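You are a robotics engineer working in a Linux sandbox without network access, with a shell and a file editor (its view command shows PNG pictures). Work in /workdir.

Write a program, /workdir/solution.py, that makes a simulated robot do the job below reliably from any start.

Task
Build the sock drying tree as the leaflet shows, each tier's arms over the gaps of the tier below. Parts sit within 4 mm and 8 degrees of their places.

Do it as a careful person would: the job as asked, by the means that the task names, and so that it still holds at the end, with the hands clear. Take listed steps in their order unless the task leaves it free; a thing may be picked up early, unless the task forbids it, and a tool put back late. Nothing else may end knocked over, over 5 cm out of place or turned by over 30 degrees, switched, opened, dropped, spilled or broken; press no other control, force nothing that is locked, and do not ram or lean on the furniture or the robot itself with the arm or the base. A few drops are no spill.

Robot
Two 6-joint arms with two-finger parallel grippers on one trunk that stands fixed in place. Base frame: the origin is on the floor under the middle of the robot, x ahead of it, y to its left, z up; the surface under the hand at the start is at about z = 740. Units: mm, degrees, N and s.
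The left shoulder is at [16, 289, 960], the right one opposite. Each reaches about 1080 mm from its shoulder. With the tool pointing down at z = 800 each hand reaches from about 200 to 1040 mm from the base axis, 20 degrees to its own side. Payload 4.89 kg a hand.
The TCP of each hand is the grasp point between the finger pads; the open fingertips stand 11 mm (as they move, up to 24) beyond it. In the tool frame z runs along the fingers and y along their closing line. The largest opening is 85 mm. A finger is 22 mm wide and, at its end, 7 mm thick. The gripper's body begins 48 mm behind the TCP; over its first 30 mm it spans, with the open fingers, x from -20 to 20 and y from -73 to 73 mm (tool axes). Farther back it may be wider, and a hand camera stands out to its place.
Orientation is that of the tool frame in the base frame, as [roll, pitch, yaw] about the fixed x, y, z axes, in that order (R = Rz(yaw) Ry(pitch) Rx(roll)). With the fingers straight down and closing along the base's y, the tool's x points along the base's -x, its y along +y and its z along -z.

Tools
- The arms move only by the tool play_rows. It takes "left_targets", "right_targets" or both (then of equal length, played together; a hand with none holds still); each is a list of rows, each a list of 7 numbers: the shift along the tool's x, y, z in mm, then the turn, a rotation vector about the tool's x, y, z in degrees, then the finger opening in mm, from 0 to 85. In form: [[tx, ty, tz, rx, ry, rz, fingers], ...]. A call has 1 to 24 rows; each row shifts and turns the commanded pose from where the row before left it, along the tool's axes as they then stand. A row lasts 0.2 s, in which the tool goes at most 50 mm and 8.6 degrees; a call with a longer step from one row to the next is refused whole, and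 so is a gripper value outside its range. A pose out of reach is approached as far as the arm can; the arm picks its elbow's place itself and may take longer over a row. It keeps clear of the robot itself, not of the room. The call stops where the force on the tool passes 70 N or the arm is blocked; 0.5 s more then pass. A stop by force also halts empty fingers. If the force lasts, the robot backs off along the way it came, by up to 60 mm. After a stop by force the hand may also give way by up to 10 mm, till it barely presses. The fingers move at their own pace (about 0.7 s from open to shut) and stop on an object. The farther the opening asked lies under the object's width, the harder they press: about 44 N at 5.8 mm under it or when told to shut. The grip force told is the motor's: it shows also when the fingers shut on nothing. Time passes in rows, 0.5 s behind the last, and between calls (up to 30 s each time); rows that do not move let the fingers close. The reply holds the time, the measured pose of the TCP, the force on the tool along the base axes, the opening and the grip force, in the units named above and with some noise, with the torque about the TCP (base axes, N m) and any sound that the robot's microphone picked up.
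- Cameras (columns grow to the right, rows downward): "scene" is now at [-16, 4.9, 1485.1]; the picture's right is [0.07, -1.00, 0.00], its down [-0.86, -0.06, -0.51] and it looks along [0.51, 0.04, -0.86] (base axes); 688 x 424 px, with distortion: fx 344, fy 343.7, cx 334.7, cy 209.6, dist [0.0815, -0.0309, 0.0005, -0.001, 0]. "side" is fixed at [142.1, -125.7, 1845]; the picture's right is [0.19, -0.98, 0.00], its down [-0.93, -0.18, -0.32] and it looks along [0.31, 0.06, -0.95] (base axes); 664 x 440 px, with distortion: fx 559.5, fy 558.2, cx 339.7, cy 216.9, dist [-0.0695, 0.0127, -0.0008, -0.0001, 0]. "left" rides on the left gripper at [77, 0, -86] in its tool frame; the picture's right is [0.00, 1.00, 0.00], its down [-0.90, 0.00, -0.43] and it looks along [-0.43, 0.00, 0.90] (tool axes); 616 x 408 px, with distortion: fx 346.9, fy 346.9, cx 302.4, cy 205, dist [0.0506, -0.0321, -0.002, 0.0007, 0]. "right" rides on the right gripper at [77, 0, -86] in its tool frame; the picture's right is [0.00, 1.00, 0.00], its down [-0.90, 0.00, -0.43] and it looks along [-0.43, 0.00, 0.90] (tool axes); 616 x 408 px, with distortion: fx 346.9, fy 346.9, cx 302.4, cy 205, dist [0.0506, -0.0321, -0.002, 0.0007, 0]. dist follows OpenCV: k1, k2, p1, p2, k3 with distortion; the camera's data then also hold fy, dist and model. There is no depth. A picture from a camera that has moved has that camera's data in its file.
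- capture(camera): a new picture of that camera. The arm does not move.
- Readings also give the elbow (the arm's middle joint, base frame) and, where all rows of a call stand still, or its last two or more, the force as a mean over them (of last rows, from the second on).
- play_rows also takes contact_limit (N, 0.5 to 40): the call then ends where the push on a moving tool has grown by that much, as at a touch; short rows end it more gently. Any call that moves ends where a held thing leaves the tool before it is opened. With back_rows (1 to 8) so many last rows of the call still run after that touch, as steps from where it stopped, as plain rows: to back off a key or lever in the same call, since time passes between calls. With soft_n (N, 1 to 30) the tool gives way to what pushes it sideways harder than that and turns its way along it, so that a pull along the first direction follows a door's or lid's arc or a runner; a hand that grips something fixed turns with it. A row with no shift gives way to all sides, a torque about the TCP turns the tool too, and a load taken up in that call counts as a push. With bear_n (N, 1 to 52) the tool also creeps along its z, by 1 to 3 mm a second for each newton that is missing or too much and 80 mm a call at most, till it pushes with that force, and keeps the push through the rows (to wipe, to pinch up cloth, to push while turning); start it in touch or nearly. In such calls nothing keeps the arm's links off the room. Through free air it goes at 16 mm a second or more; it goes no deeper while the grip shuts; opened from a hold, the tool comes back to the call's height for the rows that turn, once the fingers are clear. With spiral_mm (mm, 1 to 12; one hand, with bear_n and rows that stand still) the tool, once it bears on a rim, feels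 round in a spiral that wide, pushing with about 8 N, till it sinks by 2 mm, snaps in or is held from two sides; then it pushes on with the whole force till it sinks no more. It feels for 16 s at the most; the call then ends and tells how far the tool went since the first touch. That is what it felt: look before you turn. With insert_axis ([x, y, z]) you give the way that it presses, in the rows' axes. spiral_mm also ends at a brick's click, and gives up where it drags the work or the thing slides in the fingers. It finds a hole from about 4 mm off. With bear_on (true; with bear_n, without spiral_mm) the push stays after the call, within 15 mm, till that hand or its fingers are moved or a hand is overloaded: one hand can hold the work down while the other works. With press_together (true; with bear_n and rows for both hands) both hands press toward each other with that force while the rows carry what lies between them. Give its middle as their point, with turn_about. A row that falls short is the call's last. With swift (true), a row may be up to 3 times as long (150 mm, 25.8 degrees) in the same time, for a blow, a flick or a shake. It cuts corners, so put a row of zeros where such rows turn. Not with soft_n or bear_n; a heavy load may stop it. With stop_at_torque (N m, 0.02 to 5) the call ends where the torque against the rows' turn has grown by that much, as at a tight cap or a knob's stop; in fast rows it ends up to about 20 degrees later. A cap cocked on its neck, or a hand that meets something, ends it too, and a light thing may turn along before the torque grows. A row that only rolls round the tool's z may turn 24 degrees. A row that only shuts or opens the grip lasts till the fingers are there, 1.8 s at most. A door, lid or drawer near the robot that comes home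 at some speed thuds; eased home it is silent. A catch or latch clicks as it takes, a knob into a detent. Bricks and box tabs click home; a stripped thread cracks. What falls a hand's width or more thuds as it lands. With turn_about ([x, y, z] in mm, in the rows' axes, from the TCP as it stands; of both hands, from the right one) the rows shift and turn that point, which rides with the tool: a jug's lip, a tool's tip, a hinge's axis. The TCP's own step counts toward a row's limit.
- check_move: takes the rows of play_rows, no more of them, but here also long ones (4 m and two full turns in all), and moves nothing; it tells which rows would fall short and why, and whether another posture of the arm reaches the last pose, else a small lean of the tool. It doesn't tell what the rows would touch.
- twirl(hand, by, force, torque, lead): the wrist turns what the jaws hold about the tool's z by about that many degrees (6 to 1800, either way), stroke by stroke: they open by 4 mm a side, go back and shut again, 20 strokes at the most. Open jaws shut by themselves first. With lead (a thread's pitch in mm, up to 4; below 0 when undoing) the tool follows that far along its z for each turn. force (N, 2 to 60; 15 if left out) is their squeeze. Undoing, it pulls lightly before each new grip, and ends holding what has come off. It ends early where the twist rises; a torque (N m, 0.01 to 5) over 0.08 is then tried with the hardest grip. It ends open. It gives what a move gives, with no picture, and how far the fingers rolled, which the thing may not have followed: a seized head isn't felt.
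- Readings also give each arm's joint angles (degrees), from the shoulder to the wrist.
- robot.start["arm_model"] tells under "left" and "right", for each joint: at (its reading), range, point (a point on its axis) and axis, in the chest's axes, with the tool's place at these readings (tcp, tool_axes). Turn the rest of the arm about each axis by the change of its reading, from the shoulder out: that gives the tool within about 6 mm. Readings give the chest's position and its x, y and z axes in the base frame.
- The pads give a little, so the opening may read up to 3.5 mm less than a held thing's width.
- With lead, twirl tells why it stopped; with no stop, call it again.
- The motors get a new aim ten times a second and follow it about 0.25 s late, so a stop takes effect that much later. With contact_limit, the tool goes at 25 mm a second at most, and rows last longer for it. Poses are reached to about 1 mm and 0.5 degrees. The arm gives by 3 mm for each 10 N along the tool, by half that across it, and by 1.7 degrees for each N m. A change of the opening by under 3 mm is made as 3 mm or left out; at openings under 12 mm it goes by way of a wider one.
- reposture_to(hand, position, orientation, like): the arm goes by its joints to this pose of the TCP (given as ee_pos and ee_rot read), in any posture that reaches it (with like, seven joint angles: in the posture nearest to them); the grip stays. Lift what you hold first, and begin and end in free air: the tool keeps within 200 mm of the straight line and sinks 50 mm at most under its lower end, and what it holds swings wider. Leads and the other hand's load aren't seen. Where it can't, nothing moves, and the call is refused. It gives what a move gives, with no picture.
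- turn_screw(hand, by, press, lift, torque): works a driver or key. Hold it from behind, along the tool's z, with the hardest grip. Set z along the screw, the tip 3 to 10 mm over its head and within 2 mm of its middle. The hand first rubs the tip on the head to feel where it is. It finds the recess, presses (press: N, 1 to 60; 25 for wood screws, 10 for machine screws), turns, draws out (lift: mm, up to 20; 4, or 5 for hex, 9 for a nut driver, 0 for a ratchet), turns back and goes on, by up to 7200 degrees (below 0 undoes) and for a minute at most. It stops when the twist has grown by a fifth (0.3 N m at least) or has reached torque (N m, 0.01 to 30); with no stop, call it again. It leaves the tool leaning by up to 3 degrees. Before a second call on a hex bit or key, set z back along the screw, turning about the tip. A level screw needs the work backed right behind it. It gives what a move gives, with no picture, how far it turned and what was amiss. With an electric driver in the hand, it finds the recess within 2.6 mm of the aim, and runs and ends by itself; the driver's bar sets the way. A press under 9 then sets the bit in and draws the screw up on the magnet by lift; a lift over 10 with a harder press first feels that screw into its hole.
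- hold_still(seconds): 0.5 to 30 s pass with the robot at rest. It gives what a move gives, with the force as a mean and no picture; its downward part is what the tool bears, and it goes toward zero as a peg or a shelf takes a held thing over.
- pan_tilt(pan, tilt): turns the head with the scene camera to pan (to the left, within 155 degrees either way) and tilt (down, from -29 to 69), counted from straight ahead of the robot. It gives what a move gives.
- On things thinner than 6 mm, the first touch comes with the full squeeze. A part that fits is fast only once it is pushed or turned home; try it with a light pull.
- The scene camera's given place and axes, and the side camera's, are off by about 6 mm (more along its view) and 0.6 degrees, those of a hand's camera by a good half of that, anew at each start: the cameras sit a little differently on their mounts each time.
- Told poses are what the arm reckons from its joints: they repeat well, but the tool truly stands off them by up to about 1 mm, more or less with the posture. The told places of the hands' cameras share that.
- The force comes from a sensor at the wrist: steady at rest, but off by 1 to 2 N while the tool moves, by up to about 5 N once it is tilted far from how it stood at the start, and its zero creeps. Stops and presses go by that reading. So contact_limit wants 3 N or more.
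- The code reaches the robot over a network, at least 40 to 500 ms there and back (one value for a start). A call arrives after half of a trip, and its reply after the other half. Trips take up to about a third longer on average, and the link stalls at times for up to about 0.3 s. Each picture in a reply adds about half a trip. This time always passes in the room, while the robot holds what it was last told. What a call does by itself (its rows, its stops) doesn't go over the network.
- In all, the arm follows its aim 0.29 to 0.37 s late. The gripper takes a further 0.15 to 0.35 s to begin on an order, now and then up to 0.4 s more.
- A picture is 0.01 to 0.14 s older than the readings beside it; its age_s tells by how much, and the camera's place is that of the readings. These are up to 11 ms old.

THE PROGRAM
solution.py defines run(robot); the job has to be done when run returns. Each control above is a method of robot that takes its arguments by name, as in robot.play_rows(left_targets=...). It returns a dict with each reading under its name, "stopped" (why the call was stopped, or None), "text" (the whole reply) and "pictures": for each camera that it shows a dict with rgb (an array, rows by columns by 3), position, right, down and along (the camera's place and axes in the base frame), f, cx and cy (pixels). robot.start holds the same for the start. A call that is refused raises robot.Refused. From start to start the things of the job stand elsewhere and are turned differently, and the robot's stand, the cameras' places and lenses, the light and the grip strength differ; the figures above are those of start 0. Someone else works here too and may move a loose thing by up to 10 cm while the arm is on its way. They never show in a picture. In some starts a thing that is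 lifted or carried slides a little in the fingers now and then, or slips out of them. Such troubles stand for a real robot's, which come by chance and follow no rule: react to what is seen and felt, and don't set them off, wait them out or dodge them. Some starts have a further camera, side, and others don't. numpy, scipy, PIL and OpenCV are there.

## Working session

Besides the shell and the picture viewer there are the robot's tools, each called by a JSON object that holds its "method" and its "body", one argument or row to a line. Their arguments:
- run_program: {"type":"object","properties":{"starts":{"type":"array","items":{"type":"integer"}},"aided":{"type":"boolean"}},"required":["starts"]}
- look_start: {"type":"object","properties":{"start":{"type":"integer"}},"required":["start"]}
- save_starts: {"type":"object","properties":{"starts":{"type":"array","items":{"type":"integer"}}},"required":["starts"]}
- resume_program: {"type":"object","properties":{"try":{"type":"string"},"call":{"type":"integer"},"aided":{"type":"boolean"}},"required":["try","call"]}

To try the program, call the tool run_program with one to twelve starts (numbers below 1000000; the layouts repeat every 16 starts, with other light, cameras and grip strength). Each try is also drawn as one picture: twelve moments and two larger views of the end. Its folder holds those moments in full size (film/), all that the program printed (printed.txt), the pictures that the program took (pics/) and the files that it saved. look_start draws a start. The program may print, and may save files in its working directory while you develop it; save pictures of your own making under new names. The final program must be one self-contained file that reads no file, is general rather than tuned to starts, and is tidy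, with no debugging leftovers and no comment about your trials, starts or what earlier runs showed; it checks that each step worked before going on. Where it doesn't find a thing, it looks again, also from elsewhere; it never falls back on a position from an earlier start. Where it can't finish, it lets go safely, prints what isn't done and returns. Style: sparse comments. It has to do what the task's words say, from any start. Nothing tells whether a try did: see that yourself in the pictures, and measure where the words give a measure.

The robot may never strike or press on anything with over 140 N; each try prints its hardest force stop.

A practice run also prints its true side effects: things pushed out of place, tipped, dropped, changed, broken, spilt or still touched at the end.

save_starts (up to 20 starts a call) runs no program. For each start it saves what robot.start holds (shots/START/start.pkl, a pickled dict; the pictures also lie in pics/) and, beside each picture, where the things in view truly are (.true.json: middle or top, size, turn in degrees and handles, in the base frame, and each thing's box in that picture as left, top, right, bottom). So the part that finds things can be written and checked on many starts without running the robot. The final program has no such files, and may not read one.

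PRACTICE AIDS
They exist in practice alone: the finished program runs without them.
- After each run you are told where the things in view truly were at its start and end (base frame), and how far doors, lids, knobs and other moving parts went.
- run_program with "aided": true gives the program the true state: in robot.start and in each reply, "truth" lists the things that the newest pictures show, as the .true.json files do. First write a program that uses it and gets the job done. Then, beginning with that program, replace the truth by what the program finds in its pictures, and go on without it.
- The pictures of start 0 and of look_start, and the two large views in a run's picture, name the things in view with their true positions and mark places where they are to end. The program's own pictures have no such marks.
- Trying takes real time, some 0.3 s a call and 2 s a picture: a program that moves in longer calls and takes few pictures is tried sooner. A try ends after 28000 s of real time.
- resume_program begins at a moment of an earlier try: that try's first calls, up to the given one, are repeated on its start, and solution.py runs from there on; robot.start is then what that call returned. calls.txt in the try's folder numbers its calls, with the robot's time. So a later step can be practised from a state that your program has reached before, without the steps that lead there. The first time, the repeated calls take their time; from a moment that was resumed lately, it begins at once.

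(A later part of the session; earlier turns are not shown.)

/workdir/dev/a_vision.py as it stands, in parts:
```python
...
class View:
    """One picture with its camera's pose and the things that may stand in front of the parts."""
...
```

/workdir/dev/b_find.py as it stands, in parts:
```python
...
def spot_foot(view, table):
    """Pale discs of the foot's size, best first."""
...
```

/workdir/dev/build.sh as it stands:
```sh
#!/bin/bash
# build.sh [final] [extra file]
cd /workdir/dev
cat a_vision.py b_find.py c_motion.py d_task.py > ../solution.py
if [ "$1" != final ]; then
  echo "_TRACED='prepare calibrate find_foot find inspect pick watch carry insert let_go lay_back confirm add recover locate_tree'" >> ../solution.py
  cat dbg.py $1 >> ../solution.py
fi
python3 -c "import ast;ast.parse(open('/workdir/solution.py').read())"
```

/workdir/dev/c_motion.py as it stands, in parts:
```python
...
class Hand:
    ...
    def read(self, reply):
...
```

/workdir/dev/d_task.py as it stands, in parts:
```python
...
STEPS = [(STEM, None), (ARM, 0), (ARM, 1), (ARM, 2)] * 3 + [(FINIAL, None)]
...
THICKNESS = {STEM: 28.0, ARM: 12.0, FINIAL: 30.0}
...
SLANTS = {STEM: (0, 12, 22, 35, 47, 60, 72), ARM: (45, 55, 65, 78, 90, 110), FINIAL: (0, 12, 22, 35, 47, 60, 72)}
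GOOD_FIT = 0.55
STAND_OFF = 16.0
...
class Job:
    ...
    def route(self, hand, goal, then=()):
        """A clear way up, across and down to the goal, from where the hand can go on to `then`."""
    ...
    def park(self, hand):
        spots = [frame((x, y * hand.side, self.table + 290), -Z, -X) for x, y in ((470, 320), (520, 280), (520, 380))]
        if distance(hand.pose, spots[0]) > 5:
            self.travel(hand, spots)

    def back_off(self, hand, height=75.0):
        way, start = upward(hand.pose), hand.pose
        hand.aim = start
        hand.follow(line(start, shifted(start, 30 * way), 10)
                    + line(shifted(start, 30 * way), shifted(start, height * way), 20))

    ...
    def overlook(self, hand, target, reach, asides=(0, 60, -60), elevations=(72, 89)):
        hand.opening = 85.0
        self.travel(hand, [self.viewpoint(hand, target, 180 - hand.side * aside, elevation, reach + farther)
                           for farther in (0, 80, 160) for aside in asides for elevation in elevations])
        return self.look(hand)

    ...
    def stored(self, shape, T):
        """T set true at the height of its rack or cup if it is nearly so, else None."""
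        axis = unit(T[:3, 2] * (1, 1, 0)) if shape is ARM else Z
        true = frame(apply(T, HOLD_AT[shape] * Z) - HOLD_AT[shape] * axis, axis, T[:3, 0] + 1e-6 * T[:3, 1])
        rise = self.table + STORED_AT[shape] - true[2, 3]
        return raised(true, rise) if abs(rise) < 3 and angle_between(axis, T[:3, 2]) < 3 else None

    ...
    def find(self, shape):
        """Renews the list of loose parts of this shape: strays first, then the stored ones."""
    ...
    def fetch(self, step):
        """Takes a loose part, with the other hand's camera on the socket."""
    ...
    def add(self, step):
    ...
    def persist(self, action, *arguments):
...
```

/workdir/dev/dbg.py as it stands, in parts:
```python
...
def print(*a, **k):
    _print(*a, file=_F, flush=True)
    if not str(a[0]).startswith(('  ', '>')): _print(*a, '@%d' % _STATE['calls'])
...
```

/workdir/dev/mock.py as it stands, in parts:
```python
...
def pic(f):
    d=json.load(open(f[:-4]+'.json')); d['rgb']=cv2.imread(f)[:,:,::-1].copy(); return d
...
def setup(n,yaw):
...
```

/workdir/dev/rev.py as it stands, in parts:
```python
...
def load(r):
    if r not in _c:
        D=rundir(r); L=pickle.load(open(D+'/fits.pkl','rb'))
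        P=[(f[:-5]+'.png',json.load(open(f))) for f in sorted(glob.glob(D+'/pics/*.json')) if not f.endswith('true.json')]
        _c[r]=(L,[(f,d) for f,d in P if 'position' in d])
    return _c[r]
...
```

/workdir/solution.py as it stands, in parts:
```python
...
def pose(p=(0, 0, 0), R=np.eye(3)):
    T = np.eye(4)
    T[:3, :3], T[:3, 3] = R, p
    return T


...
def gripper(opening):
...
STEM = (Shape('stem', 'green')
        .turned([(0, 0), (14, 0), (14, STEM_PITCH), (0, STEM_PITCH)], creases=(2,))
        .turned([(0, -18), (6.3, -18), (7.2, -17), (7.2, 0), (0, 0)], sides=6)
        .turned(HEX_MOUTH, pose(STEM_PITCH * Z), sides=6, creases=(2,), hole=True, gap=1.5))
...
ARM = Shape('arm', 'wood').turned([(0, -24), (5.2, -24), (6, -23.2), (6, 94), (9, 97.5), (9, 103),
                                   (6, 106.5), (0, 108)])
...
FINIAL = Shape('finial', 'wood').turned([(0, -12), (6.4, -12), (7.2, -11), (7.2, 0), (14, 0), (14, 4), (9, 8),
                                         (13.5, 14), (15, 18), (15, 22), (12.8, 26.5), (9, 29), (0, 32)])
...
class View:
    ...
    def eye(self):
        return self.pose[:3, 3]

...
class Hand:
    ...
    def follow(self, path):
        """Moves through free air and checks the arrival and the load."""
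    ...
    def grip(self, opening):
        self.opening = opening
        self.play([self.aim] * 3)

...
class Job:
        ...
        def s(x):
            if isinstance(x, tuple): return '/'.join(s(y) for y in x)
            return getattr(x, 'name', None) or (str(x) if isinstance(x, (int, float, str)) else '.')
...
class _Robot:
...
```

```bash
cd /workdir; ls runs/014_start6; ls runs/014_start6/pics | tail -20; grep -n "finial" runs/014_start6/log.txt | head -20; tail -n 60 runs/014_start6/log.txt | cut -c1-220
```

```text
calls.txt
film
film.png
fits.pkl
log.txt
pics
printed.txt
solution.py
361_left.json
361_left.png
364_left.json
364_left.png
370_left.json
370_left.png
377_scene.json
377_scene.png
380_scene.json
380_scene.png
383_scene.json
383_scene.png
386_scene.json
386_scene.png
389_scene.json
389_scene.png
392_scene.json
392_scene.png
395_scene.json
395_scene.png
547:> add finial/. t=694 call=309 cpu=142
548:> find finial t=694 call=309 cpu=142
551:> inspect finial . t=706 call=314 cpu=142
554:   fit#291 fit_loose finial 0.64/131 [328.5, 474.6, 759.6] d[2.7, 6.6, 2.3, 0.4, 0.4, -2.8] 
555:   fit#292 fit_loose finial 0.35/168 [315.5, 469.5, 757.9] d[3.1, 5.1, 5.4, 1.0, -2.6, 12.4] 
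556:   fit#293 fit_loose finial 0.33/169 [316.7, 466.1, 758.7] d[4.0, 2.4, 4.2, -2.2, 1.4, -6.7] 
557:   fit#294 fit_loose finial 0.37/168 [319.0, 464.6, 758.0] d[2.8, 6.3, 4.6, 2.2, 0.1, -9.3] 
558:   fit#295 fit_loose finial 0.34/164 [325.4, 461.8, 751.2] d[3.3, 6.3, -3.4, -2.2, -0.1, -11.3] 
559:   fit#296 fit_loose finial 0.36/163 [334.2, 464.3, 750.4] d[-0.2, 6.0, 0.7, 10.4, 6.5, 5.7] 
560:   fit#297 fit_loose finial 0.36/165 [339.5, 470.1, 757.4] d[-0.6, 3.6, 2.0, -1.5, -3.9, 14.8] 
561:   fit#298 fit_loose finial 0.46/173 [340.5, 475.4, 769.2] d[0.7, 2.8, 13.8, 1.2, -4.3, 13.1] 
562:   fit#299 fit_loose finial 0.41/175 [337.4, 479.7, 769.0] d[-0.1, 3.5, 11.5, 6.8, -8.7, 3.8] 
563:   fit#300 fit_loose finial 0.45/171 [334.6, 483.5, 769.1] d[-1.0, 4.8, 12.3, 7.4, -5.9, -8.6] 
564:   fit#301 fit_loose finial 0.36/169 [327.9, 484.5, 751.4] d[1.9, 3.3, 4.8, -20.5, -0.0, 0.0] 
565:   fit#302 fit_loose finial 0.38/180 [324.8, 484.2, 747.6] d[1.7, 3.3, 1.6, -20.2, -9.9, -10.5] 
566:   fit#303 fit_loose finial 0.33/190 [317.8, 483.5, 754.4] d[2.2, 6.3, 5.1, -6.4, -11.6, -6.1] 
567:   fit#304 fit_loose finial 0.44/169 [519.2, 378.7, 756.1] d[3.7, 6.7, -1.1, 0.5, 1.1, 1.5] 
568:   fit#305 fit_loose finial 0.35/166 [516.6, 369.7, 755.7] d[4.8, 2.9, -0.2, 1.9, 1.0, 3.7] 
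569:   fit#306 fit_loose finial 0.35/171 [519.9, 365.7, 758.5] d[3.2, 5.6, -2.9, -8.3, 15.0, 13.2] 
570:   fit#307 fit_loose finial 0.38/155 [523.3, 361.8, 755.5] d[-1.7, 8.2, -1.5, -6.8, 2.6, 21.3] 
> watch right finial/. . t=744 call=322 cpu=166
   play r 17  [ 420.4  -88.7 1058.2] e [ 0.3  0.1 -0.1] 0.3 F [0.6 0.  0.6] w 84.8 
> pick left finial . . t=750 call=324 cpu=166
   fit#343 pick finial 0.54/67 [328.1, 473.3, 757.0] d[-0.5, -1.2, 0.0, -0.2, -0.1, -0.0] 
  !! pick the finial is not where it was
  !! add the finial is not where it was
Setback: the finial is not where it was.
> recover t=750 call=325 cpu=166
> locate_tree right t=753 call=327 cpu=166
   play l 11  [ 470.1  320.  1030.6] e [0.1 0.  0.7] 0.3 F [-0.4  0.   1.1] w 44.3 
   play r 17  [ 470.5 -320.4 1029.5] e [ 0.5 -0.4 -0.4] 0.2 F [-0.   0.1 -0.8] w 84.8 
> find_foot right . t=761 call=332 cpu=166
  !! find_foot the right hand has no clear way
  !! locate_tree the right hand has no clear way
  !! recover the right hand has no clear way
Setback: the right hand has no clear way.
> recover t=761 call=332 cpu=166
> locate_tree right t=764 call=334 cpu=166
> find_foot right . t=764 call=335 cpu=167
  !! find_foot the right hand has no clear way
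  !! locate_tree the right hand has no clear way
  !! recover the right hand has no clear way
Setback: the right hand has no clear way.
> recover t=764 call=335 cpu=167
> locate_tree right t=768 call=337 cpu=167
> find_foot right . t=768 call=338 cpu=167
  !! find_foot the right hand has no clear way
  !! locate_tree the right hand has no clear way
  !! recover the right hand has no clear way
Setback: the right hand has no clear way.
> recover t=768 call=338 cpu=167
> locate_tree right t=771 call=340 cpu=167
> find_foot right . t=771 call=341 cpu=167
  !! find_foot the right hand has no clear way
  !! locate_tree the right hand has no clear way
  !! recover the right hand has no clear way
Setback: the right hand has no clear way.
> recover t=771 call=341 cpu=168
> locate_tree right t=774 call=343 cpu=168
> find_foot right . t=774 call=344 cpu=168
  !! find_foot the right hand has no clear way
  !! locate_tree the right hand has no clear way
  !! recover the right hand has no clear way
Setback: the right hand has no clear way.
> recover t=774 call=344 cpu=168
> locate_tree right t=777 call=346 cpu=168
> find_foot right . t=777 call=347 cpu=168
  !! find_foot the right hand has no clear way
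  !! locate_tree the right hand has no clear way
  !! recover the right hand has no clear way
Setback: the right hand has no clear way.
> recover t=777 call=347 cpu=168
> locate_tree right t=781 call=349 cpu=168
> find_foot right . t=781 call=350 cpu=169
  !! find_foot the right hand has no clear way
  !! locate_tree the right hand has no clear way
  !! recover the right hand has no clear way
Setback: the right hand has no clear way.
GAVE UP too many setbacks
END t=781 calls=350 cpu=169
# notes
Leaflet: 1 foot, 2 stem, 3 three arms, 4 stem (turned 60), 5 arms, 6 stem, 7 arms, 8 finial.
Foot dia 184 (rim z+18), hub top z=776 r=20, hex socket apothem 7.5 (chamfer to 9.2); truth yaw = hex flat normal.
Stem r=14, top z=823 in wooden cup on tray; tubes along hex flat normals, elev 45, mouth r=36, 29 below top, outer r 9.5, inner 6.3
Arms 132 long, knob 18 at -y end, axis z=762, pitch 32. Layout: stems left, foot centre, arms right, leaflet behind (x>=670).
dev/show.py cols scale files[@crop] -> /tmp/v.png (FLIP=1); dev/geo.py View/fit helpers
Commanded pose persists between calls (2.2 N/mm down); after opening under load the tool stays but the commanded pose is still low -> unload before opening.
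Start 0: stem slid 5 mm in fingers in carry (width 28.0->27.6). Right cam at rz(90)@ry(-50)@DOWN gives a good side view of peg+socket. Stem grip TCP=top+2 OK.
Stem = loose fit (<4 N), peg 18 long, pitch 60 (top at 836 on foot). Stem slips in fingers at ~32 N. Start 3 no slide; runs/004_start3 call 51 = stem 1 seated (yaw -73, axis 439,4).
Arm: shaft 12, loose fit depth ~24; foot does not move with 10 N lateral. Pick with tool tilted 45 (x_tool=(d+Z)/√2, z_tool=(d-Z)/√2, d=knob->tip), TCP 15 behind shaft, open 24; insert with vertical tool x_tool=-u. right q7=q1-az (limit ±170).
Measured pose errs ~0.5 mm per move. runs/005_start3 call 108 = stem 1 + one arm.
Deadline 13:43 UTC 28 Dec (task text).
```

```bash
cd /workdir/dev; cat rev.py show.py tools.py sim.py mock.py
```

```text
"""rev.py RUN fit# ... : overlays of logged fits -> /tmp/v.png"""
from tools import *
import os
SH={s.name:s for s in (FOOT,STEM,ARM,FINIAL,CUP,SOCKET)}
def rundir(r): a,_,b=str(r).partition('/'); return sorted(glob.glob('/workdir/runs/%03d_start%s'%(int(a),b or '*')))[0]
_c={}
def load(r):
    if r not in _c:
        D=rundir(r); L=pickle.load(open(D+'/fits.pkl','rb'))
        P=[(f[:-5]+'.png',json.load(open(f))) for f in sorted(glob.glob(D+'/pics/*.json')) if not f.endswith('true.json')]
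        _c[r]=(L,[(f,d) for f,d in P if 'position' in d])
    return _c[r]
def views_of(r,n):
    L,P=load(r); e=L[n]; out=[]
    for v in e['views']:
        c=[(f,d) for f,d in P if np.allclose(d['position'],v['told'][:3,3],atol=.02)]
        if 'sig' in v and len(c)>1: c=[min(c,key=lambda x:abs(int(cv2.imread(x[0])[::7,::11].astype(int).sum())-v['sig']))]
        w=View(pic(c[0][0]),balance=v['balance'],screens=[(Boxes(b),T) for b,T in v['screens']]); w.pose=v['pose']; w.fitted=v['fitted']; w.file=c[0][0]
        out.append(w)
    return e,out
if __name__=='__main__':
    ims=[]; out=int(os.environ.get('S',480))
    for a in sys.argv[2:]:
        e,V=views_of(sys.argv[1],int(a))
        for v in V:
            ims.append(overlay(v,[(SH[g['name']],g['pose']) for g in e['guesses']],[(SH[n],T) for n,T in e['standing']],half=float(os.environ['H']) if 'H' in os.environ else None,out=out,
              label='#%s %s '%(a,os.path.basename(v.file))+' '.join('%.2f'%g['fit'] for g in e['guesses'])))
    grid(ims,min(len(ims),int(os.environ.get('C',2))))
import sys,pickle,cv2,numpy as np
def load(f):
    if f.endswith('.pkl'): return pickle.load(open(f,'rb'))['rgb'][:,:,::-1].copy()
    return cv2.imread(f)
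cols=int(sys.argv[1]); sc=float(sys.argv[2]); fs=sys.argv[3:]
ims=[]
for f in fs:
    crop=None
    if '@' in f: f,c=f.split('@'); crop=list(map(int,c.split(',')))
    im=load(f)
    if crop: im=im[crop[1]:crop[3],crop[0]:crop[2]]
    im=cv2.resize(im,None,fx=sc,fy=sc,interpolation=cv2.INTER_CUBIC if sc>1 else cv2.INTER_AREA)
    import os
    if os.environ.get('FLIP'): im=im[::-1,::-1].copy()
    cv2.putText(im,f.split('/')[-1],(4,14),0,.5,(0,0,255),1); ims.append(im)
H=max(i.shape[0] for i in ims);W=max(i.shape[1] for i in ims)
ims=[cv2.copyMakeBorder(i,0,H-i.shape[0],0,W-i.shape[1],0) for i in ims]
while len(ims)%cols: ims.append(ims[0]*0)
cv2.imwrite(os.environ.get('OUT','/tmp/v.png'),np.vstack([np.hstack(ims[i:i+cols]) for i in range(0,len(ims),cols)]))
import sys,pickle,json,time,glob
sys.path.insert(0,'/workdir/dev')
from a_vision import *
np.set_printoptions(precision=2,suppress=True,linewidth=170)
def pic(f):
    if f.endswith('.pkl'): return pickle.load(open(f,'rb'))
    d=json.load(open(f[:-4]+'.json')); d['rgb']=cv2.imread(f)[:,:,::-1].copy(); return d
def overlay(view,items,standing=(),half=None,out=420,label=''):
    keep=view.pose; view.pose=getattr(view,'fitted',keep)
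    uv=[view.pixels(view.outline(s,T,[o for o in items if o[1] is not T]+list(standing))[0]) for s,T in items]
    view.pose=keep
    a=np.vstack(uv)
    if len(a)==0: a=np.array([[0,0],view.size])
    c=(a.max(0)+a.min(0))/2; half=half or (a.max(0)-a.min(0)).max()/2+15; sc=out/2/half
    M=np.array([[-sc,0,(c[0]+half)*sc],[0,-sc,(c[1]+half)*sc]])
    im=cv2.warpAffine(np.uint8(255*np.clip(view.rgb[:,:,::-1]/255,0,1)**.8),M,(out,out),flags=cv2.INTER_CUBIC)
    for u,col in zip(uv,[(0,0,255),(255,0,255),(255,128,0)]*9):
        for p in u@M[:,:2].T+M[:,2]: cv2.circle(im,(int(p[0]*16),int(p[1]*16)),12,col,-1,cv2.LINE_AA,4)
    cv2.putText(im,label,(3,14),0,.45,(0,255,255),1)
    return im
def grid(ims,cols,f='/tmp/v.png'):
    ims=list(ims)
    while len(ims)%cols: ims.append(ims[0]*0)
    cv2.imwrite(f,np.vstack([np.hstack(ims[i:i+cols]) for i in range(0,len(ims),cols)]))
def desc(T): return '%s yaw %.1f z %s'%(T[:3,3].round(2),bearing(T[:3,0]),T[:3,2].round(3).tolist())
exec(open('/workdir/dev/b_find.py').read())
"""offline Hand model"""
from tools import *
exec(open('/workdir/dev/c_motion.py').read())
class R:
    def __init__(s,n=0): s.start=pickle.load(open('/workdir/shots/%d/start.pkl'%n,'rb'))
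def ray(view,u,v):
    K=np.array([[view.focal[0],0,view.centre[0]],[0,view.focal[1],view.centre[1]],[0,0,1]])
    x,y=cv2.undistortPoints(np.array([[[u,v]]],float),K,view.dist)[0,0]
    return view.pose[:3,:3]@[x,y,1]
def hit(view,u,v,z=None,y=None):
    d=ray(view,u,v); t=(z-view.eye[2])/d[2] if z is not None else (y-view.eye[1])/d[1]
    return view.eye+t*d
"""kinematic-only test of the planner"""
import sys,pickle,json,time
src=''.join(open('/workdir/dev/%s.py'%f).read() for f in ('a_vision','b_find','c_motion','d_task'))
exec(src)
np.set_printoptions(precision=1,suppress=True,linewidth=200)
def pic(f):
    d=json.load(open(f[:-4]+'.json')); d['rgb']=cv2.imread(f)[:,:,::-1].copy(); return d
class R:
    Refused=KeyError
    def __init__(s,n): s.start=pickle.load(open('/workdir/shots/%d/start.pkl'%n,'rb'))
def play(self,path,**o):
    self.pose=self.aim=path[-1]; self.width=max(self.opening,self.load.width if self.load else 0)
    j=self.solve(self.pose); self.joints=self.joints if j is None else j
Hand.play=play
Hand.can_follow=lambda self,path: True
def setup(n,yaw):
    job=Job(R(n)); th=json.load(open('/workdir/shots/%d/pics/000_scene.true.json'%n))['things']
    th+=[t for t in json.load(open('/workdir/shots/%d/pics/000_left.true.json'%n))['things'] if 'stem' in t['name'] and not any(np.allclose(t['centre'],u['centre'],atol=3) for u in th)]
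    f=[t for t in th if 'foot' in t['name']][0]
    foot=pose((*f['centre'][:2],776))@turn(Z,f['yaw']+yaw); job.tree=[(FOOT,foot)]
    job.right.wall=table_edge(View(pic('/workdir/shots/%d/pics/000_scene.png'%n)),740,foot[:3,3])+25
    job.keep_out=[(LEAFLET,spot_leaflet(View(pic('/workdir/shots/%d/pics/000_scene.png'%n)),740,foot[:3,3]))]
    for t in th:
        c=np.array(t['centre'])
        if t['name']=='wooden arm': d=-heading(wrap(t['yaw'],180)+90); job.loose[ARM].append(frame(c-42*d,d,Z))
        if 'stem' in t['name']: job.loose[STEM].append(pose((*c[:2],763))@turn(Z,t['yaw']))
        if 'finial' in t['name']: job.loose[FINIAL].append(pose((*c[:2],757)))
    job.loose[ARM].sort(key=lambda T:-T[0,3]); job.loose[STEM].sort(key=lambda T:T[0,3])
    for h in job.hands: job.park(h)
    job.fit_top=lambda *a:None; job.look=lambda h:None
    def pick(hand,shape,part,grasp):
        hand.play([grasp]); hand.opening=0; hand.load=Load(shape,inverse(grasp)@part,THICKNESS[shape]); hand.play([raised(grasp,70)])
        job.loose[shape]=[T for T in job.loose[shape] if T is not part]; job.vacant[shape].append(part)
    job.pick=pick
    return job
def one(a):
    n,yaw=a; job=setup(n,yaw); s='%2d/%2d '%a; t=time.process_time()
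    try:
      for step in STEPS:
        if not job.loose[step[0]]: s+=' (none)'; break
        hand,berth=job.fetch(step)
        if berth is None: s+=' NOBERTH'; break
        job.carry(hand,step,berth); g=hand.load.grip; tool=hand.pose
        hand.play([job.before_socket(hand,step,0)]); part=job.let_go(hand,THICKNESS[step[0]]+16); job.tree.append((step[0],part))
        o=job.other(hand); az=bearing((o.pose@o.lens)[:3,3]-part[:3,3])
        s+=' %s%d%s'%(hand.name[0] if (hand.name=='left')==(step[0] is ARM) else '',round(angle_between(g[:3,2],-Z)),'f' if g[0,2]>.1 else '')+('r%d'%np.degrees(np.arcsin(tool[2,1])) if abs(tool[2,1])>.02 else '')+'@%d'%abs(az)
    except Trouble as e: s+=' TROUBLE %s'%e
    return s+' cpu %.0f'%(time.process_time()-t)
if __name__=='__main__':
    from multiprocessing import Pool
    cv2.setNumThreads(1)
    with Pool(2) as p:
        for s in p.imap(one,eval(sys.argv[1])): print(s,flush=True)
```

```bash
cd /workdir/dev; cat > /tmp/t.py <<'E'
import sys; sys.argv=['x']
exec(open('/workdir/dev/mock.py').read().split("if __name__")[0])
job=setup(6,0)
print(job.tree[0][1][:3,3], job.keep_out[0][1][:3,3], job.right.wall)
v=View(pic('/workdir/runs/014_start6/pics/377_scene.png'))
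print([T[:3,3] for T in spot_foot(v,740)])
E
python3 /tmp/t.py; python3 show.py 1 1.5 ../runs/014_start6/pics/377_scene.png
```

```text
[447.  66. 776.] [723.  54. 740.] -491.0
[array([870., -93., 776.]), array([870., 210., 776.]), array([792., 141., 776.])]
```

View /tmp/v.png

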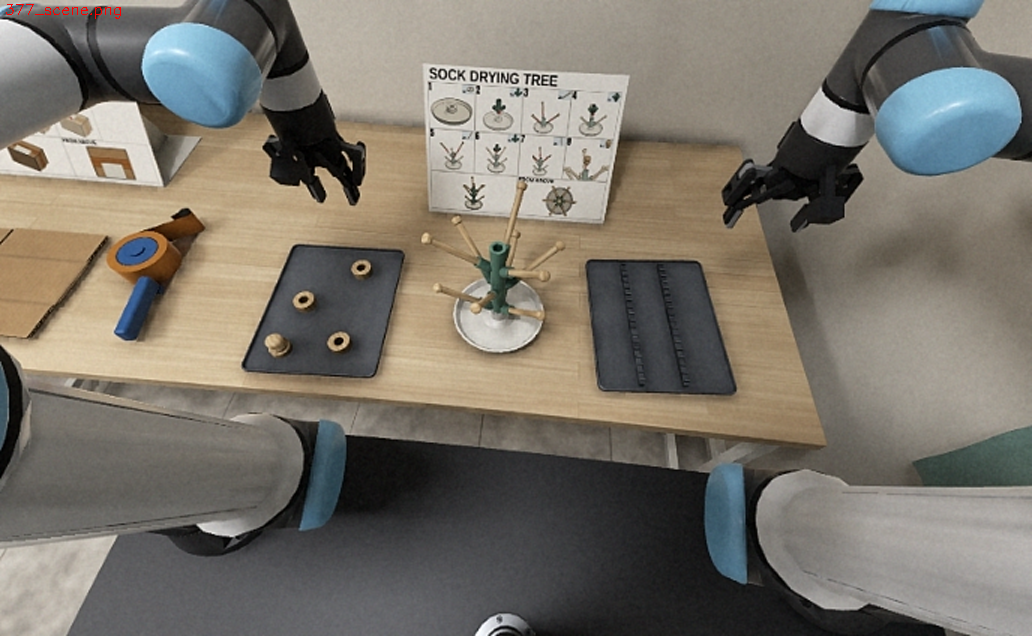

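```bash
cd /workdir; grep -l "left the tool" runs/*/log.txt runs/*/printed.txt runs/*/calls.txt 2>/dev/null; for f in $(grep -l "left the tool" runs/*/log.txt); do echo $f; grep -B6 -A3 "left the tool" $f | cut -c1-200; done; cat runs/014_start6/printed.txt | tail -30 | cut -c1-250; python3 -c "
import json;d=json.load(open('shots/0/pics/000_scene.true.json'));print(d.keys());[print(t) for t in d['things'] if 'arm' not in t['name']];print([t for t in d['things'] if 'arm' in t['name']][0])"
```

```text
runs/009_start1/printed.txt
Setback: the finial is not where it was. @325
Setback: the right hand has no clear way. @332
Setback: the right hand has no clear way. @335
Setback: the right hand has no clear way. @338
Setback: the right hand has no clear way. @341
Setback: the right hand has no clear way. @344
Setback: the right hand has no clear way. @347
Setback: the right hand has no clear way. @350
GAVE UP too many setbacks @350
END t=781 calls=350 cpu=169 @350
dict_keys(['time_s', 'things'])
{'name': 'drying tree foot', 'centre': [413.0, 2.0, 758.0], 'size': [184.0, 184.0, 36.0], 'yaw': 89.0, 'tilt': 0, 'foot_top_z': [740.0, 776.0], 'box': [308, 179, 383, 245]}
{'name': 'tree stem', 'centre': [482.0, 235.0, 784.0], 'size': [69.0, 78.0, 78.0], 'yaw': -76.0, 'tilt': 0, 'foot_top_z': [745.0, 823.0], 'handles': [[480.0, 243.0, 812.0]], 'box': [238, 161, 267, 189]}
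{'name': 'tree stem', 'centre': [390.0, 327.0, 784.0], 'size': [69.0, 78.0, 78.0], 'yaw': -36.0, 'tilt': 0, 'foot_top_z': [745.0, 823.0], 'handles': [[384.0, 332.0, 812.0]], 'box': [185, 192, 220, 222]}
{'name': 'tree stem', 'centre': [298.0, 223.0, 784.0], 'size': [69.0, 78.0, 78.0], 'yaw': -106.0, 'tilt': 0, 'foot_top_z': [745.0, 823.0], 'handles': [[300.0, 231.0, 812.0]], 'box': [221, 224, 258, 254]}
{'name': 'wooden finial', 'centre': [278.0, 340.0, 767.0], 'size': [30.0, 30.0, 44.0], 'yaw': -86.0, 'tilt': 0, 'foot_top_z': [745.0, 789.0], 'box': [181, 242, 198, 259]}
{'name': 'drying tree leaflet', 'centre': [768.0, 17.0, 873.0], 'size': [420.0, 193.0, 265.0], 'yaw': -90.0, 'tilt': 0, 'foot_top_z': [740.0, 1005.0], 'box': [263, 2, 442, 138]}
{'name': 'grey dowel tray', 'centre': [403.0, -260.0, 751.0], 'size': [250.0, 310.0, 22.0], 'yaw': -93.0, 'tilt': 0, 'foot_top_z': [740.0, 762.0], 'box': [400, 166, 517, 293]}
{'name': 'wooden arm', 'centre': [275.0, -251.0, 762.0], 'size': [18.0, 18.0, 132.0], 'yaw': 177.0, 'tilt': 90, 'foot_top_z': [752.0, 772.0], 'box': [426, 265, 490, 279]}
```

```bash
cd /workdir; grep -B8 -A3 "left the tool" runs/009_start1/printed.txt | cut -c1-220; grep -h "extra:" runs/*/log.txt | cut -c1-150 | sed 's/[0-9.]\+/N/g' | sort | uniq -c | sort -rn | head -20
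```

```text
   fit#66 fit_stored stem 0.80/315 [330.7, 285.9, 763.1] d[0.8, 0.9, 0.8, -0.0, 0.1, -19.7] 
   fit#67 fit_stored stem 0.81/315 [330.7, 285.9, 763.1] d[0.8, 0.9, 0.8, -0.0, 0.1, -49.7] 
   fit#68 fit_stored stem 0.80/315 [330.7, 285.9, 763.0] d[0.8, 0.9, 0.8, 0.0, 0.1, 40.3] 
   play l 7  [330.8 285.2 885.5] e [ 0.  -0.7  0.4] 0.2 F [ 0.3  0.  -0.2] w 42.4 
   fit#69 fit_stored stem 0.81/325 [330.3, 285.5, 763.6] d[-0.6, -0.4, 0.5, 0.0, -0.2, 0.1] 
   play l 5  [329.9 284.1 851.9] e [-0.3 -1.4  0.3] 0.2 F [0.3 0.  0.2] w 42.4 
   play l 10 {'contact_limit': 8} [330.  285.1 825.6] e [-0.2 -0.4  0. ] 0.2 F [-0.2  0.4 -0.1] w 42.4 
   play l 3  [329.9 285.1 825.9] e [-0.3 -0.4  0.3] 0.2 F [-0.2  0.2  0.8] w 28.1 
   extra: ['stopped in row 9 (left hand): the held thing left the tool; the commanded pose is now the measured one']
   play l 9  [329.9 284.9 895.8] e [-0.3 -0.6  0.2] 0.3 F [ 0.3 -0.4 -0.2] w 0.0 stopped in row 9 (left hand): the held thing left the tool; the commanded pose is now the measured one
  !! pick the stem slipped out
  !! add the stem slipped out
TROUBLE the stem slipped out
     17    extra: ["stopped in row N (right hand): the force on the tool changed by as much as was asked; the commanded pose now lies on the row's line, as fa
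     15    extra: ["stopped in row N (right hand): the force on the tool changed by as much as was asked; the commanded pose now lies on the row's line, as f
      2    extra: ["stopped in row N (left hand): the force on the tool changed by as much as was asked; the commanded pose now lies on the row's line, as fa
      1    extra: ['the right forearm leant on something, up to N N', 'stops so far: N', 'stopped in row N (right hand): the arm was blocked; the commanded p
```

```bash
cd /workdir/dev
cat > x_drop.py <<'E'


def run(robot):
    r = _Robot(robot); job = Job(r); data = []
    rng = np.random.default_rng(int(robot.start['left_ee_pos'][0] * 10))
    def snap(cam, tag):
        rep = r.capture(camera=cam)
        h = {'left': job.left, 'right': job.right}.get(cam)
        data.append(dict(tag=tag, cam=cam, pic=rep['pictures'][cam], truth=rep.get('truth'), mount=h.mount if h else np.eye(4), balance=h.balance if h else (1, 1, 1),
                         screens=[(gripper(x.width).boxes, x.pose) for x in job.hands], tree=[(s.name, T) for s, T in job.tree], shift=job.scene_shift.copy(), table=job.table))
        return rep.get('truth')
    def things(t): return t['things'] if isinstance(t, dict) else t
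    try:
        job.persist(job.prepare)
        job.add(STEPS[0]); job.add(STEPS[1])
        for h in job.hands: job.park(h)
        before = snap('scene', 'before')
        plan = [(ARM, 1), (STEM, None), (ARM, 2), (FINIAL, None), (ARM, 1), (STEM, None), (ARM, 2)]
        for k, step in enumerate(plan):
            try:
                if not job.loose[step[0]]:
                    job.find(step[0])
                    job.loose[step[0]] = [T for T in job.loose[step[0]] if job.stored(step[0], T) is not None]
                hand, berth = job.fetch(step)
                path = job.route(hand, berth)
                f = rng.choice([0, 0.35, 0.5, 0.6, 0.7, 0.8, 1.0])
                if f: hand.follow(path[:max(1, int(f * len(path)))])
                at = hand.pose[:3, 3].copy(); hand.load = None
                hand.grip(THICKNESS[step[0]] + 10); job.back_off(hand, 60)
                for h in job.hands: job.park(h)
                now = snap('scene', 'drop %d %s %s' % (k, step[0].name, at.round().tolist()))
                name = {ARM: 'arm', STEM: 'stem', FINIAL: 'finial'}[step[0]]
                old = [np.array(t['centre']) for t in things(before) if name in t['name']]
                new = [t for t in things(now) if name in t['name'] and all(np.linalg.norm(t['centre'] - c) > 7 for c in old)]
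                print('drop', k, name, f, at.round(), [(t['centre'], t['yaw'], t['tilt']) for t in new])
                before = now
                for t in new[:1]:
                    spot = np.array(t['centre']) + rng.normal(size=3) * (8, 8, 0)
                    h = job.left if spot[1] > job.tree[0][1][1, 3] else job.right
                    job.overlook(h, spot, 310); snap(h.name, 'a %d %s' % (k, name)); data[-1]['target'] = t
                    job.overlook(h, spot, 290, (110, 75, -70, 150), (68, 78)); snap(h.name, 'b %d %s' % (k, name)); data[-1]['target'] = t
            except Trouble as e:
                print('trouble', k, e)
    finally:
        _pk.dump(data, open('drops.pkl', 'wb'))
E
sed -i 's/^GOOD_FIT = 0.55/GOOD_FIT = 0.5/' d_task.py; ./build.sh x x_drop.py; cp ../solution.py /tmp/collect.py; sed -i 's/^GOOD_FIT = 0.5$/GOOD_FIT = 0.55/' d_task.py; grep -n "^GOOD_FIT" d_task.py ../solution.py
```

```text
d_task.py:13:GOOD_FIT = 0.55
../solution.py:716:GOOD_FIT = 0.5cat: x: No such file or directory
```

{"method": "run_program", "body": {
  "starts": [3,4,7,9,12,14],
  "aided": true
}}

```text
start 3: the program ran to its end; ended at 861 s after 382 calls; force stops 0; side effects: none; picture: runs/015_start3/film.png
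truly, at the start (base frame, mm): drying tree foot middle [439.0, 4.0, 758.0], turned -13.0 degrees; tree stem middle [532.0, 284.0, 784.0], turned -80.0 degrees; wooden arm middle [333.0, -248.0, 762.0], turned -180.0 degrees; wooden arm middle [367.0, -248.0, 762.0], turned 0.0 degrees; wooden arm middle [399.0, -248.0, 762.0], turned 0.0 degrees; tree stem middle [447.0, 381.0, 784.0], turned -40.0 degrees; wooden arm middle [431.0, -248.0, 762.0], turned 0.0 degrees; wooden arm middle [463.0, -248.0, 762.0], turned 0.0 degrees; wooden arm middle [493.0, -248.0, 762.0], turned -180.0 degrees; tree stem middle [348.0, 284.0, 784.0], turned -110.0 degrees; wooden arm middle [527.0, -248.0, 762.0], turned 0.0 degrees; wooden arm middle [559.0, -248.0, 762.0], turned 0.0 degrees; wooden arm middle [589.0, -248.0, 762.0], turned -180.0 degrees; wooden finial middle [335.0, 401.0, 767.0], turned -90.0 degrees; grey dowel tray middle [462.0, -250.0, 751.0], turned -90.0 degrees; drying tree leaflet middle [826.0, -17.0, 873.0], turned -90.0 degrees
truly, at the end (base frame, mm): drying tree foot middle [439.0, 4.0, 758.0], turned -13.0 degrees; tree stem middle [442.0, -3.0, 917.0], turned -70.0 degrees; wooden arm middle [373.0, 20.0, 835.0], turned 12.0 degrees; wooden arm middle [462.0, -60.0, 955.0], turned 93.0 degrees; wooden arm middle [372.0, 17.0, 955.0], turned -27.0 degrees; tree stem middle [447.0, 2.0, 857.0], turned -13.0 degrees; wooden arm middle [483.0, 56.0, 955.0], turned -147.0 degrees; wooden arm middle [505.0, -11.0, 895.0], turned 150.0 degrees; wooden arm middle [393.0, -45.0, 895.0], turned 40.0 degrees; tree stem middle [441.0, -4.0, 797.0], turned -74.0 degrees; wooden arm middle [419.0, 69.0, 895.0], turned -90.0 degrees; wooden arm middle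 [486.0, 53.0, 835.0], turned -150.0 degrees; wooden arm middle [458.0, -61.0, 835.0], turned 123.0 degrees; wooden finial middle [439.0, 5.0, 966.0], turned -29.0 degrees; grey stem tray middle [440.0, 337.0, 751.0], turned -90.0 degrees; grey dowel tray middle [468.0, -250.0, 751.0], turned -90.0 degrees
Setback: the finial is not where it was. @336
END t=860 calls=382 cpu=158 @382

start 4: the program ran to its end; ended at 717 s after 358 calls; force stops 0; side effects: none; picture: runs/015_start4/film.png
truly, at the start (base frame, mm): drying tree foot middle [526.0, -23.0, 758.0], turned -20.0 degrees; tree stem middle [596.0, 223.0, 784.0], turned -86.0 degrees; wooden arm middle [375.0, -314.0, 762.0], turned -176.0 degrees; wooden arm middle [408.0, -312.0, 762.0], turned 4.0 degrees; wooden arm middle [440.0, -310.0, 762.0], turned 4.0 degrees; tree stem middle [520.0, 328.0, 784.0], turned -46.0 degrees; wooden arm middle [472.0, -308.0, 762.0], turned 4.0 degrees; wooden arm middle [504.0, -306.0, 762.0], turned 4.0 degrees; wooden arm middle [535.0, -304.0, 762.0], turned -176.0 degrees; tree stem middle [412.0, 241.0, 784.0], turned -116.0 degrees; wooden arm middle [568.0, -302.0, 762.0], turned 4.0 degrees; wooden arm middle [600.0, -300.0, 762.0], turned 4.0 degrees; wooden arm middle [631.0, -298.0, 762.0], turned -176.0 degrees; wooden finial middle [411.0, 359.0, 767.0], turned -96.0 degrees; grey dowel tray middle [503.0, -308.0, 751.0], turned -86.0 degrees; grey stem tray middle [510.0, 284.0, 751.0], turned -96.0 degrees
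truly, at the end (base frame, mm): drying tree foot middle [526.0, -23.0, 758.0], turned -20.0 degrees; tree stem middle [527.0, -31.0, 917.0], turned -80.0 degrees; wooden arm middle [514.0, 44.0, 895.0], turned -64.0 degrees; wooden arm middle [578.0, 21.0, 835.0], turned -156.0 degrees; wooden arm middle [538.0, -90.0, 835.0], turned 84.0 degrees; tree stem middle [534.0, -26.0, 857.0], turned -19.0 degrees; wooden arm middle [463.0, 0.0, 835.0], turned -36.0 degrees; wooden arm middle [578.0, 21.0, 955.0], turned -156.0 degrees; wooden arm middle [538.0, -90.0, 955.0], turned 95.0 degrees; tree stem middle [528.0, -31.0, 797.0], turned -80.0 degrees; wooden arm middle [462.0, 0.0, 955.0], turned -36.0 degrees; wooden arm middle [590.0, -46.0, 895.0], turned 144.0 degrees; wooden arm middle [475.0, -67.0, 895.0], turned 57.0 degrees; wooden finial middle [526.0, -23.0, 966.0], turned -98.0 degrees; grey dowel tray middle [506.0, -307.0, 751.0], turned -86.0 degrees; grey stem tray middle [510.0, 284.0, 751.0], turned -96.0 degrees
END t=717 calls=358 cpu=146 @358

start 7: the program ran to its end; ended at 703 s after 347 calls; force stops 0; side effects: none; picture: runs/015_start7/film.png
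truly, at the start (base frame, mm): drying tree foot middle [482.0, 46.0, 758.0], turned -94.0 degrees; tree stem middle [560.0, 310.0, 784.0], turned -73.0 degrees; wooden arm middle [333.0, -251.0, 762.0], turned -170.0 degrees; wooden arm middle [366.0, -245.0, 762.0], turned 10.0 degrees; wooden arm middle [397.0, -239.0, 762.0], turned 10.0 degrees; tree stem middle [463.0, 396.0, 784.0], turned -33.0 degrees; wooden arm middle [429.0, -234.0, 762.0], turned 10.0 degrees; wooden arm middle [460.0, -228.0, 762.0], turned 10.0 degrees; wooden arm middle [491.0, -222.0, 762.0], turned -170.0 degrees; tree stem middle [377.0, 287.0, 784.0], turned -103.0 degrees; wooden arm middle [523.0, -216.0, 762.0], turned 10.0 degrees; wooden arm middle [555.0, -211.0, 762.0], turned 10.0 degrees; wooden arm middle [585.0, -205.0, 762.0], turned -170.0 degrees; wooden finial middle [350.0, 403.0, 767.0], turned -83.0 degrees; grey stem tray middle [463.0, 351.0, 751.0], turned -83.0 degrees; grey dowel tray middle [460.0, -230.0, 751.0], turned -80.0 degrees
truly, at the end (base frame, mm): drying tree foot middle [482.0, 46.0, 758.0], turned -94.0 degrees; tree stem middle [489.0, 42.0, 917.0], turned -34.0 degrees; wooden arm middle [538.0, 9.0, 955.0], turned 163.0 degrees; wooden arm middle [421.0, 16.0, 955.0], turned -3.0 degrees; wooden arm middle [486.0, 114.0, 955.0], turned -110.0 degrees; tree stem middle [481.0, 38.0, 857.0], turned -95.0 degrees; wooden arm middle [476.0, -22.0, 895.0], turned 69.0 degrees; wooden arm middle [426.0, 85.0, 895.0], turned -51.0 degrees; wooden arm middle [543.0, 75.0, 895.0], turned -138.0 degrees; tree stem middle [489.0, 41.0, 797.0], turned -35.0 degrees; wooden arm middle [487.0, 114.0, 835.0], turned -111.0 degrees; wooden arm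 middle [538.0, 7.0, 835.0], turned 129.0 degrees; wooden arm middle [420.0, 17.0, 835.0], turned 9.0 degrees; wooden finial middle [482.0, 46.0, 966.0], turned -83.0 degrees; grey stem tray middle [463.0, 351.0, 751.0], turned -83.0 degrees; grey dowel tray middle [463.0, -229.0, 751.0], turned -80.0 degrees
END t=703 calls=347 cpu=125 @347

start 9: the program ran to its end; ended at 874 s after 394 calls; force stops 0; side effects: none; picture: runs/015_start9/film.png
truly, at the start (base frame, mm): drying tree foot middle [505.0, 52.0, 758.0], turned 70.0 degrees; tree stem middle [528.0, 266.0, 784.0], turned -82.0 degrees; wooden arm middle [330.0, -251.0, 762.0], turned -172.0 degrees; wooden arm middle [363.0, -246.0, 762.0], turned 8.0 degrees; wooden arm middle [394.0, -242.0, 762.0], turned 8.0 degrees; tree stem middle [447.0, 367.0, 784.0], turned -42.0 degrees; wooden arm middle [426.0, -237.0, 762.0], turned 8.0 degrees; wooden arm middle [458.0, -233.0, 762.0], turned 8.0 degrees; wooden arm middle [488.0, -228.0, 762.0], turned -172.0 degrees; tree stem middle [344.0, 274.0, 784.0], turned -112.0 degrees; wooden arm middle [521.0, -224.0, 762.0], turned 8.0 degrees; wooden arm middle [553.0, -219.0, 762.0], turned 8.0 degrees; wooden arm middle [584.0, -215.0, 762.0], turned -172.0 degrees; wooden finial middle [337.0, 392.0, 767.0], turned -92.0 degrees; grey dowel tray middle [458.0, -235.0, 751.0], turned -82.0 degrees; drying tree leaflet middle [816.0, 4.0, 873.0], turned -99.0 degrees
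truly, at the end (base frame, mm): drying tree foot middle [505.0, 52.0, 758.0], turned 70.0 degrees; tree stem middle [511.0, 46.0, 917.0], turned -51.0 degrees; wooden arm middle [530.0, 115.0, 955.0], turned -95.0 degrees; wooden arm middle [548.0, -1.0, 955.0], turned 145.0 degrees; wooden arm middle [438.0, 41.0, 955.0], turned 25.0 degrees; tree stem middle [503.0, 44.0, 857.0], turned -110.0 degrees; wooden arm middle [482.0, -12.0, 895.0], turned 82.0 degrees; wooden arm middle [462.0, 104.0, 895.0], turned -33.0 degrees; wooden arm middle [572.0, 64.0, 895.0], turned -153.0 degrees; tree stem middle [511.0, 45.0, 797.0], turned -50.0 degrees; wooden arm middle [529.0, 116.0, 835.0], turned -94.0 degrees; wooden arm middle [549.0, 0.0, 835.0], turned 114.0 degrees; wooden arm middle [438.0, 40.0, 835.0], turned 26.0 degrees; wooden finial middle [505.0, 52.0, 966.0], turned -2.0 degrees; grey stem tray middle [439.0, 323.0, 751.0], turned -92.0 degrees; grey dowel tray middle [455.0, -235.0, 751.0], turned -82.0 degrees
Setback: the finial is not where it was. @325
Setback: the finial is not where it was. @350
END t=874 calls=394 cpu=176 @394

start 12: the program ran to its end; ended at 784 s after 365 calls; force stops 0; side effects: none; picture: runs/015_start12/film.png
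truly, at the start (base frame, mm): drying tree foot middle [477.0, 45.0, 758.0], turned 111.0 degrees; tree stem middle [600.0, 273.0, 784.0], turned -87.0 degrees; wooden arm middle [384.0, -264.0, 762.0], turned -179.0 degrees; wooden arm middle [417.0, -264.0, 762.0], turned 1.0 degrees; wooden arm middle [449.0, -263.0, 762.0], turned 1.0 degrees; tree stem middle [528.0, 380.0, 784.0], turned -47.0 degrees; wooden arm middle [481.0, -263.0, 762.0], turned 1.0 degrees; wooden arm middle [513.0, -262.0, 762.0], turned 1.0 degrees; wooden arm middle [544.0, -261.0, 762.0], turned -179.0 degrees; tree stem middle [417.0, 296.0, 784.0], turned -117.0 degrees; wooden arm middle [577.0, -261.0, 762.0], turned 1.0 degrees; wooden arm middle [609.0, -260.0, 762.0], turned 1.0 degrees; wooden arm middle [640.0, -260.0, 762.0], turned -179.0 degrees; wooden finial middle [420.0, 414.0, 767.0], turned -97.0 degrees; drying tree leaflet middle [835.0, 80.0, 873.0], turned -82.0 degrees; grey dowel tray middle [513.0, -264.0, 751.0], turned -89.0 degrees
truly, at the end (base frame, mm): drying tree foot middle [477.0, 45.0, 758.0], turned 111.0 degrees; tree stem middle [485.0, 43.0, 917.0], turned -10.0 degrees; wooden arm middle [454.0, 109.0, 955.0], turned -54.0 degrees; wooden arm middle [544.0, 33.0, 955.0], turned 154.0 degrees; wooden arm middle [433.0, -7.0, 955.0], turned 33.0 degrees; tree stem middle [480.0, 37.0, 857.0], turned -71.0 degrees; wooden arm middle [500.0, -19.0, 895.0], turned 93.0 degrees; wooden arm middle [410.0, 58.0, 895.0], turned -27.0 degrees; wooden arm middle [521.0, 96.0, 895.0], turned -136.0 degrees; tree stem middle [472.0, 39.0, 797.0], turned -129.0 degrees; wooden arm middle [544.0, 34.0, 835.0], turned 155.0 degrees; wooden arm middle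 [434.0, -8.0, 835.0], turned 35.0 degrees; wooden arm middle [453.0, 108.0, 835.0], turned -53.0 degrees; wooden finial middle [477.0, 45.0, 966.0], turned -99.0 degrees; grey stem tray middle [516.0, 337.0, 751.0], turned -97.0 degrees; grey dowel tray middle [515.0, -264.0, 751.0], turned -89.0 degrees
END t=784 calls=365 cpu=133 @365

start 14: the program ran to its end; ended at 796 s after 367 calls; force stops 0; side effects: none; picture: runs/015_start14/film.png
truly, at the start (base frame, mm): drying tree foot middle [486.0, 84.0, 758.0], turned 63.0 degrees; tree stem middle [540.0, 332.0, 784.0], turned -76.0 degrees; wooden arm middle [325.0, -217.0, 762.0], turned -179.0 degrees; wooden arm middle [358.0, -217.0, 762.0], turned 1.0 degrees; wooden arm middle [390.0, -216.0, 762.0], turned 1.0 degrees; tree stem middle [449.0, 424.0, 784.0], turned -36.0 degrees; wooden arm middle [422.0, -216.0, 762.0], turned 1.0 degrees; wooden arm middle [454.0, -215.0, 762.0], turned 1.0 degrees; wooden arm middle [485.0, -215.0, 762.0], turned -179.0 degrees; tree stem middle [357.0, 320.0, 784.0], turned -106.0 degrees; wooden arm middle [518.0, -214.0, 762.0], turned 1.0 degrees; wooden arm middle [550.0, -213.0, 762.0], turned 1.0 degrees; wooden arm middle [581.0, -213.0, 762.0], turned -179.0 degrees; wooden finial middle [336.0, 437.0, 767.0], turned -86.0 degrees; drying tree leaflet middle [774.0, 4.0, 873.0], turned -93.0 degrees; grey dowel tray middle [454.0, -217.0, 751.0], turned -89.0 degrees
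truly, at the end (base frame, mm): drying tree foot middle [486.0, 84.0, 758.0], turned 63.0 degrees; tree stem middle [491.0, 77.0, 917.0], turned -55.0 degrees; wooden arm middle [525.0, 29.0, 955.0], turned 153.0 degrees; wooden arm middle [418.0, 78.0, 955.0], turned 21.0 degrees; wooden arm middle [515.0, 146.0, 955.0], turned -99.0 degrees; tree stem middle [483.0, 77.0, 857.0], turned -116.0 degrees; wooden arm middle [456.0, 23.0, 895.0], turned 79.0 degrees; wooden arm middle [448.0, 140.0, 895.0], turned -40.0 degrees; wooden arm middle [554.0, 89.0, 895.0], turned -160.0 degrees; tree stem middle [491.0, 77.0, 797.0], turned -56.0 degrees; wooden arm middle [516.0, 145.0, 835.0], turned -101.0 degrees; wooden arm middle [524.0, 28.0, 835.0], turned 140.0 degrees; wooden arm middle [418.0, 79.0, 835.0], turned 20.0 degrees; wooden finial middle [486.0, 84.0, 966.0], turned -90.0 degrees; grey stem tray middle [446.0, 379.0, 751.0], turned -86.0 degrees; grey dowel tray middle [447.0, -217.0, 751.0], turned -89.0 degrees
END t=796 calls=367 cpu=136 @367
```

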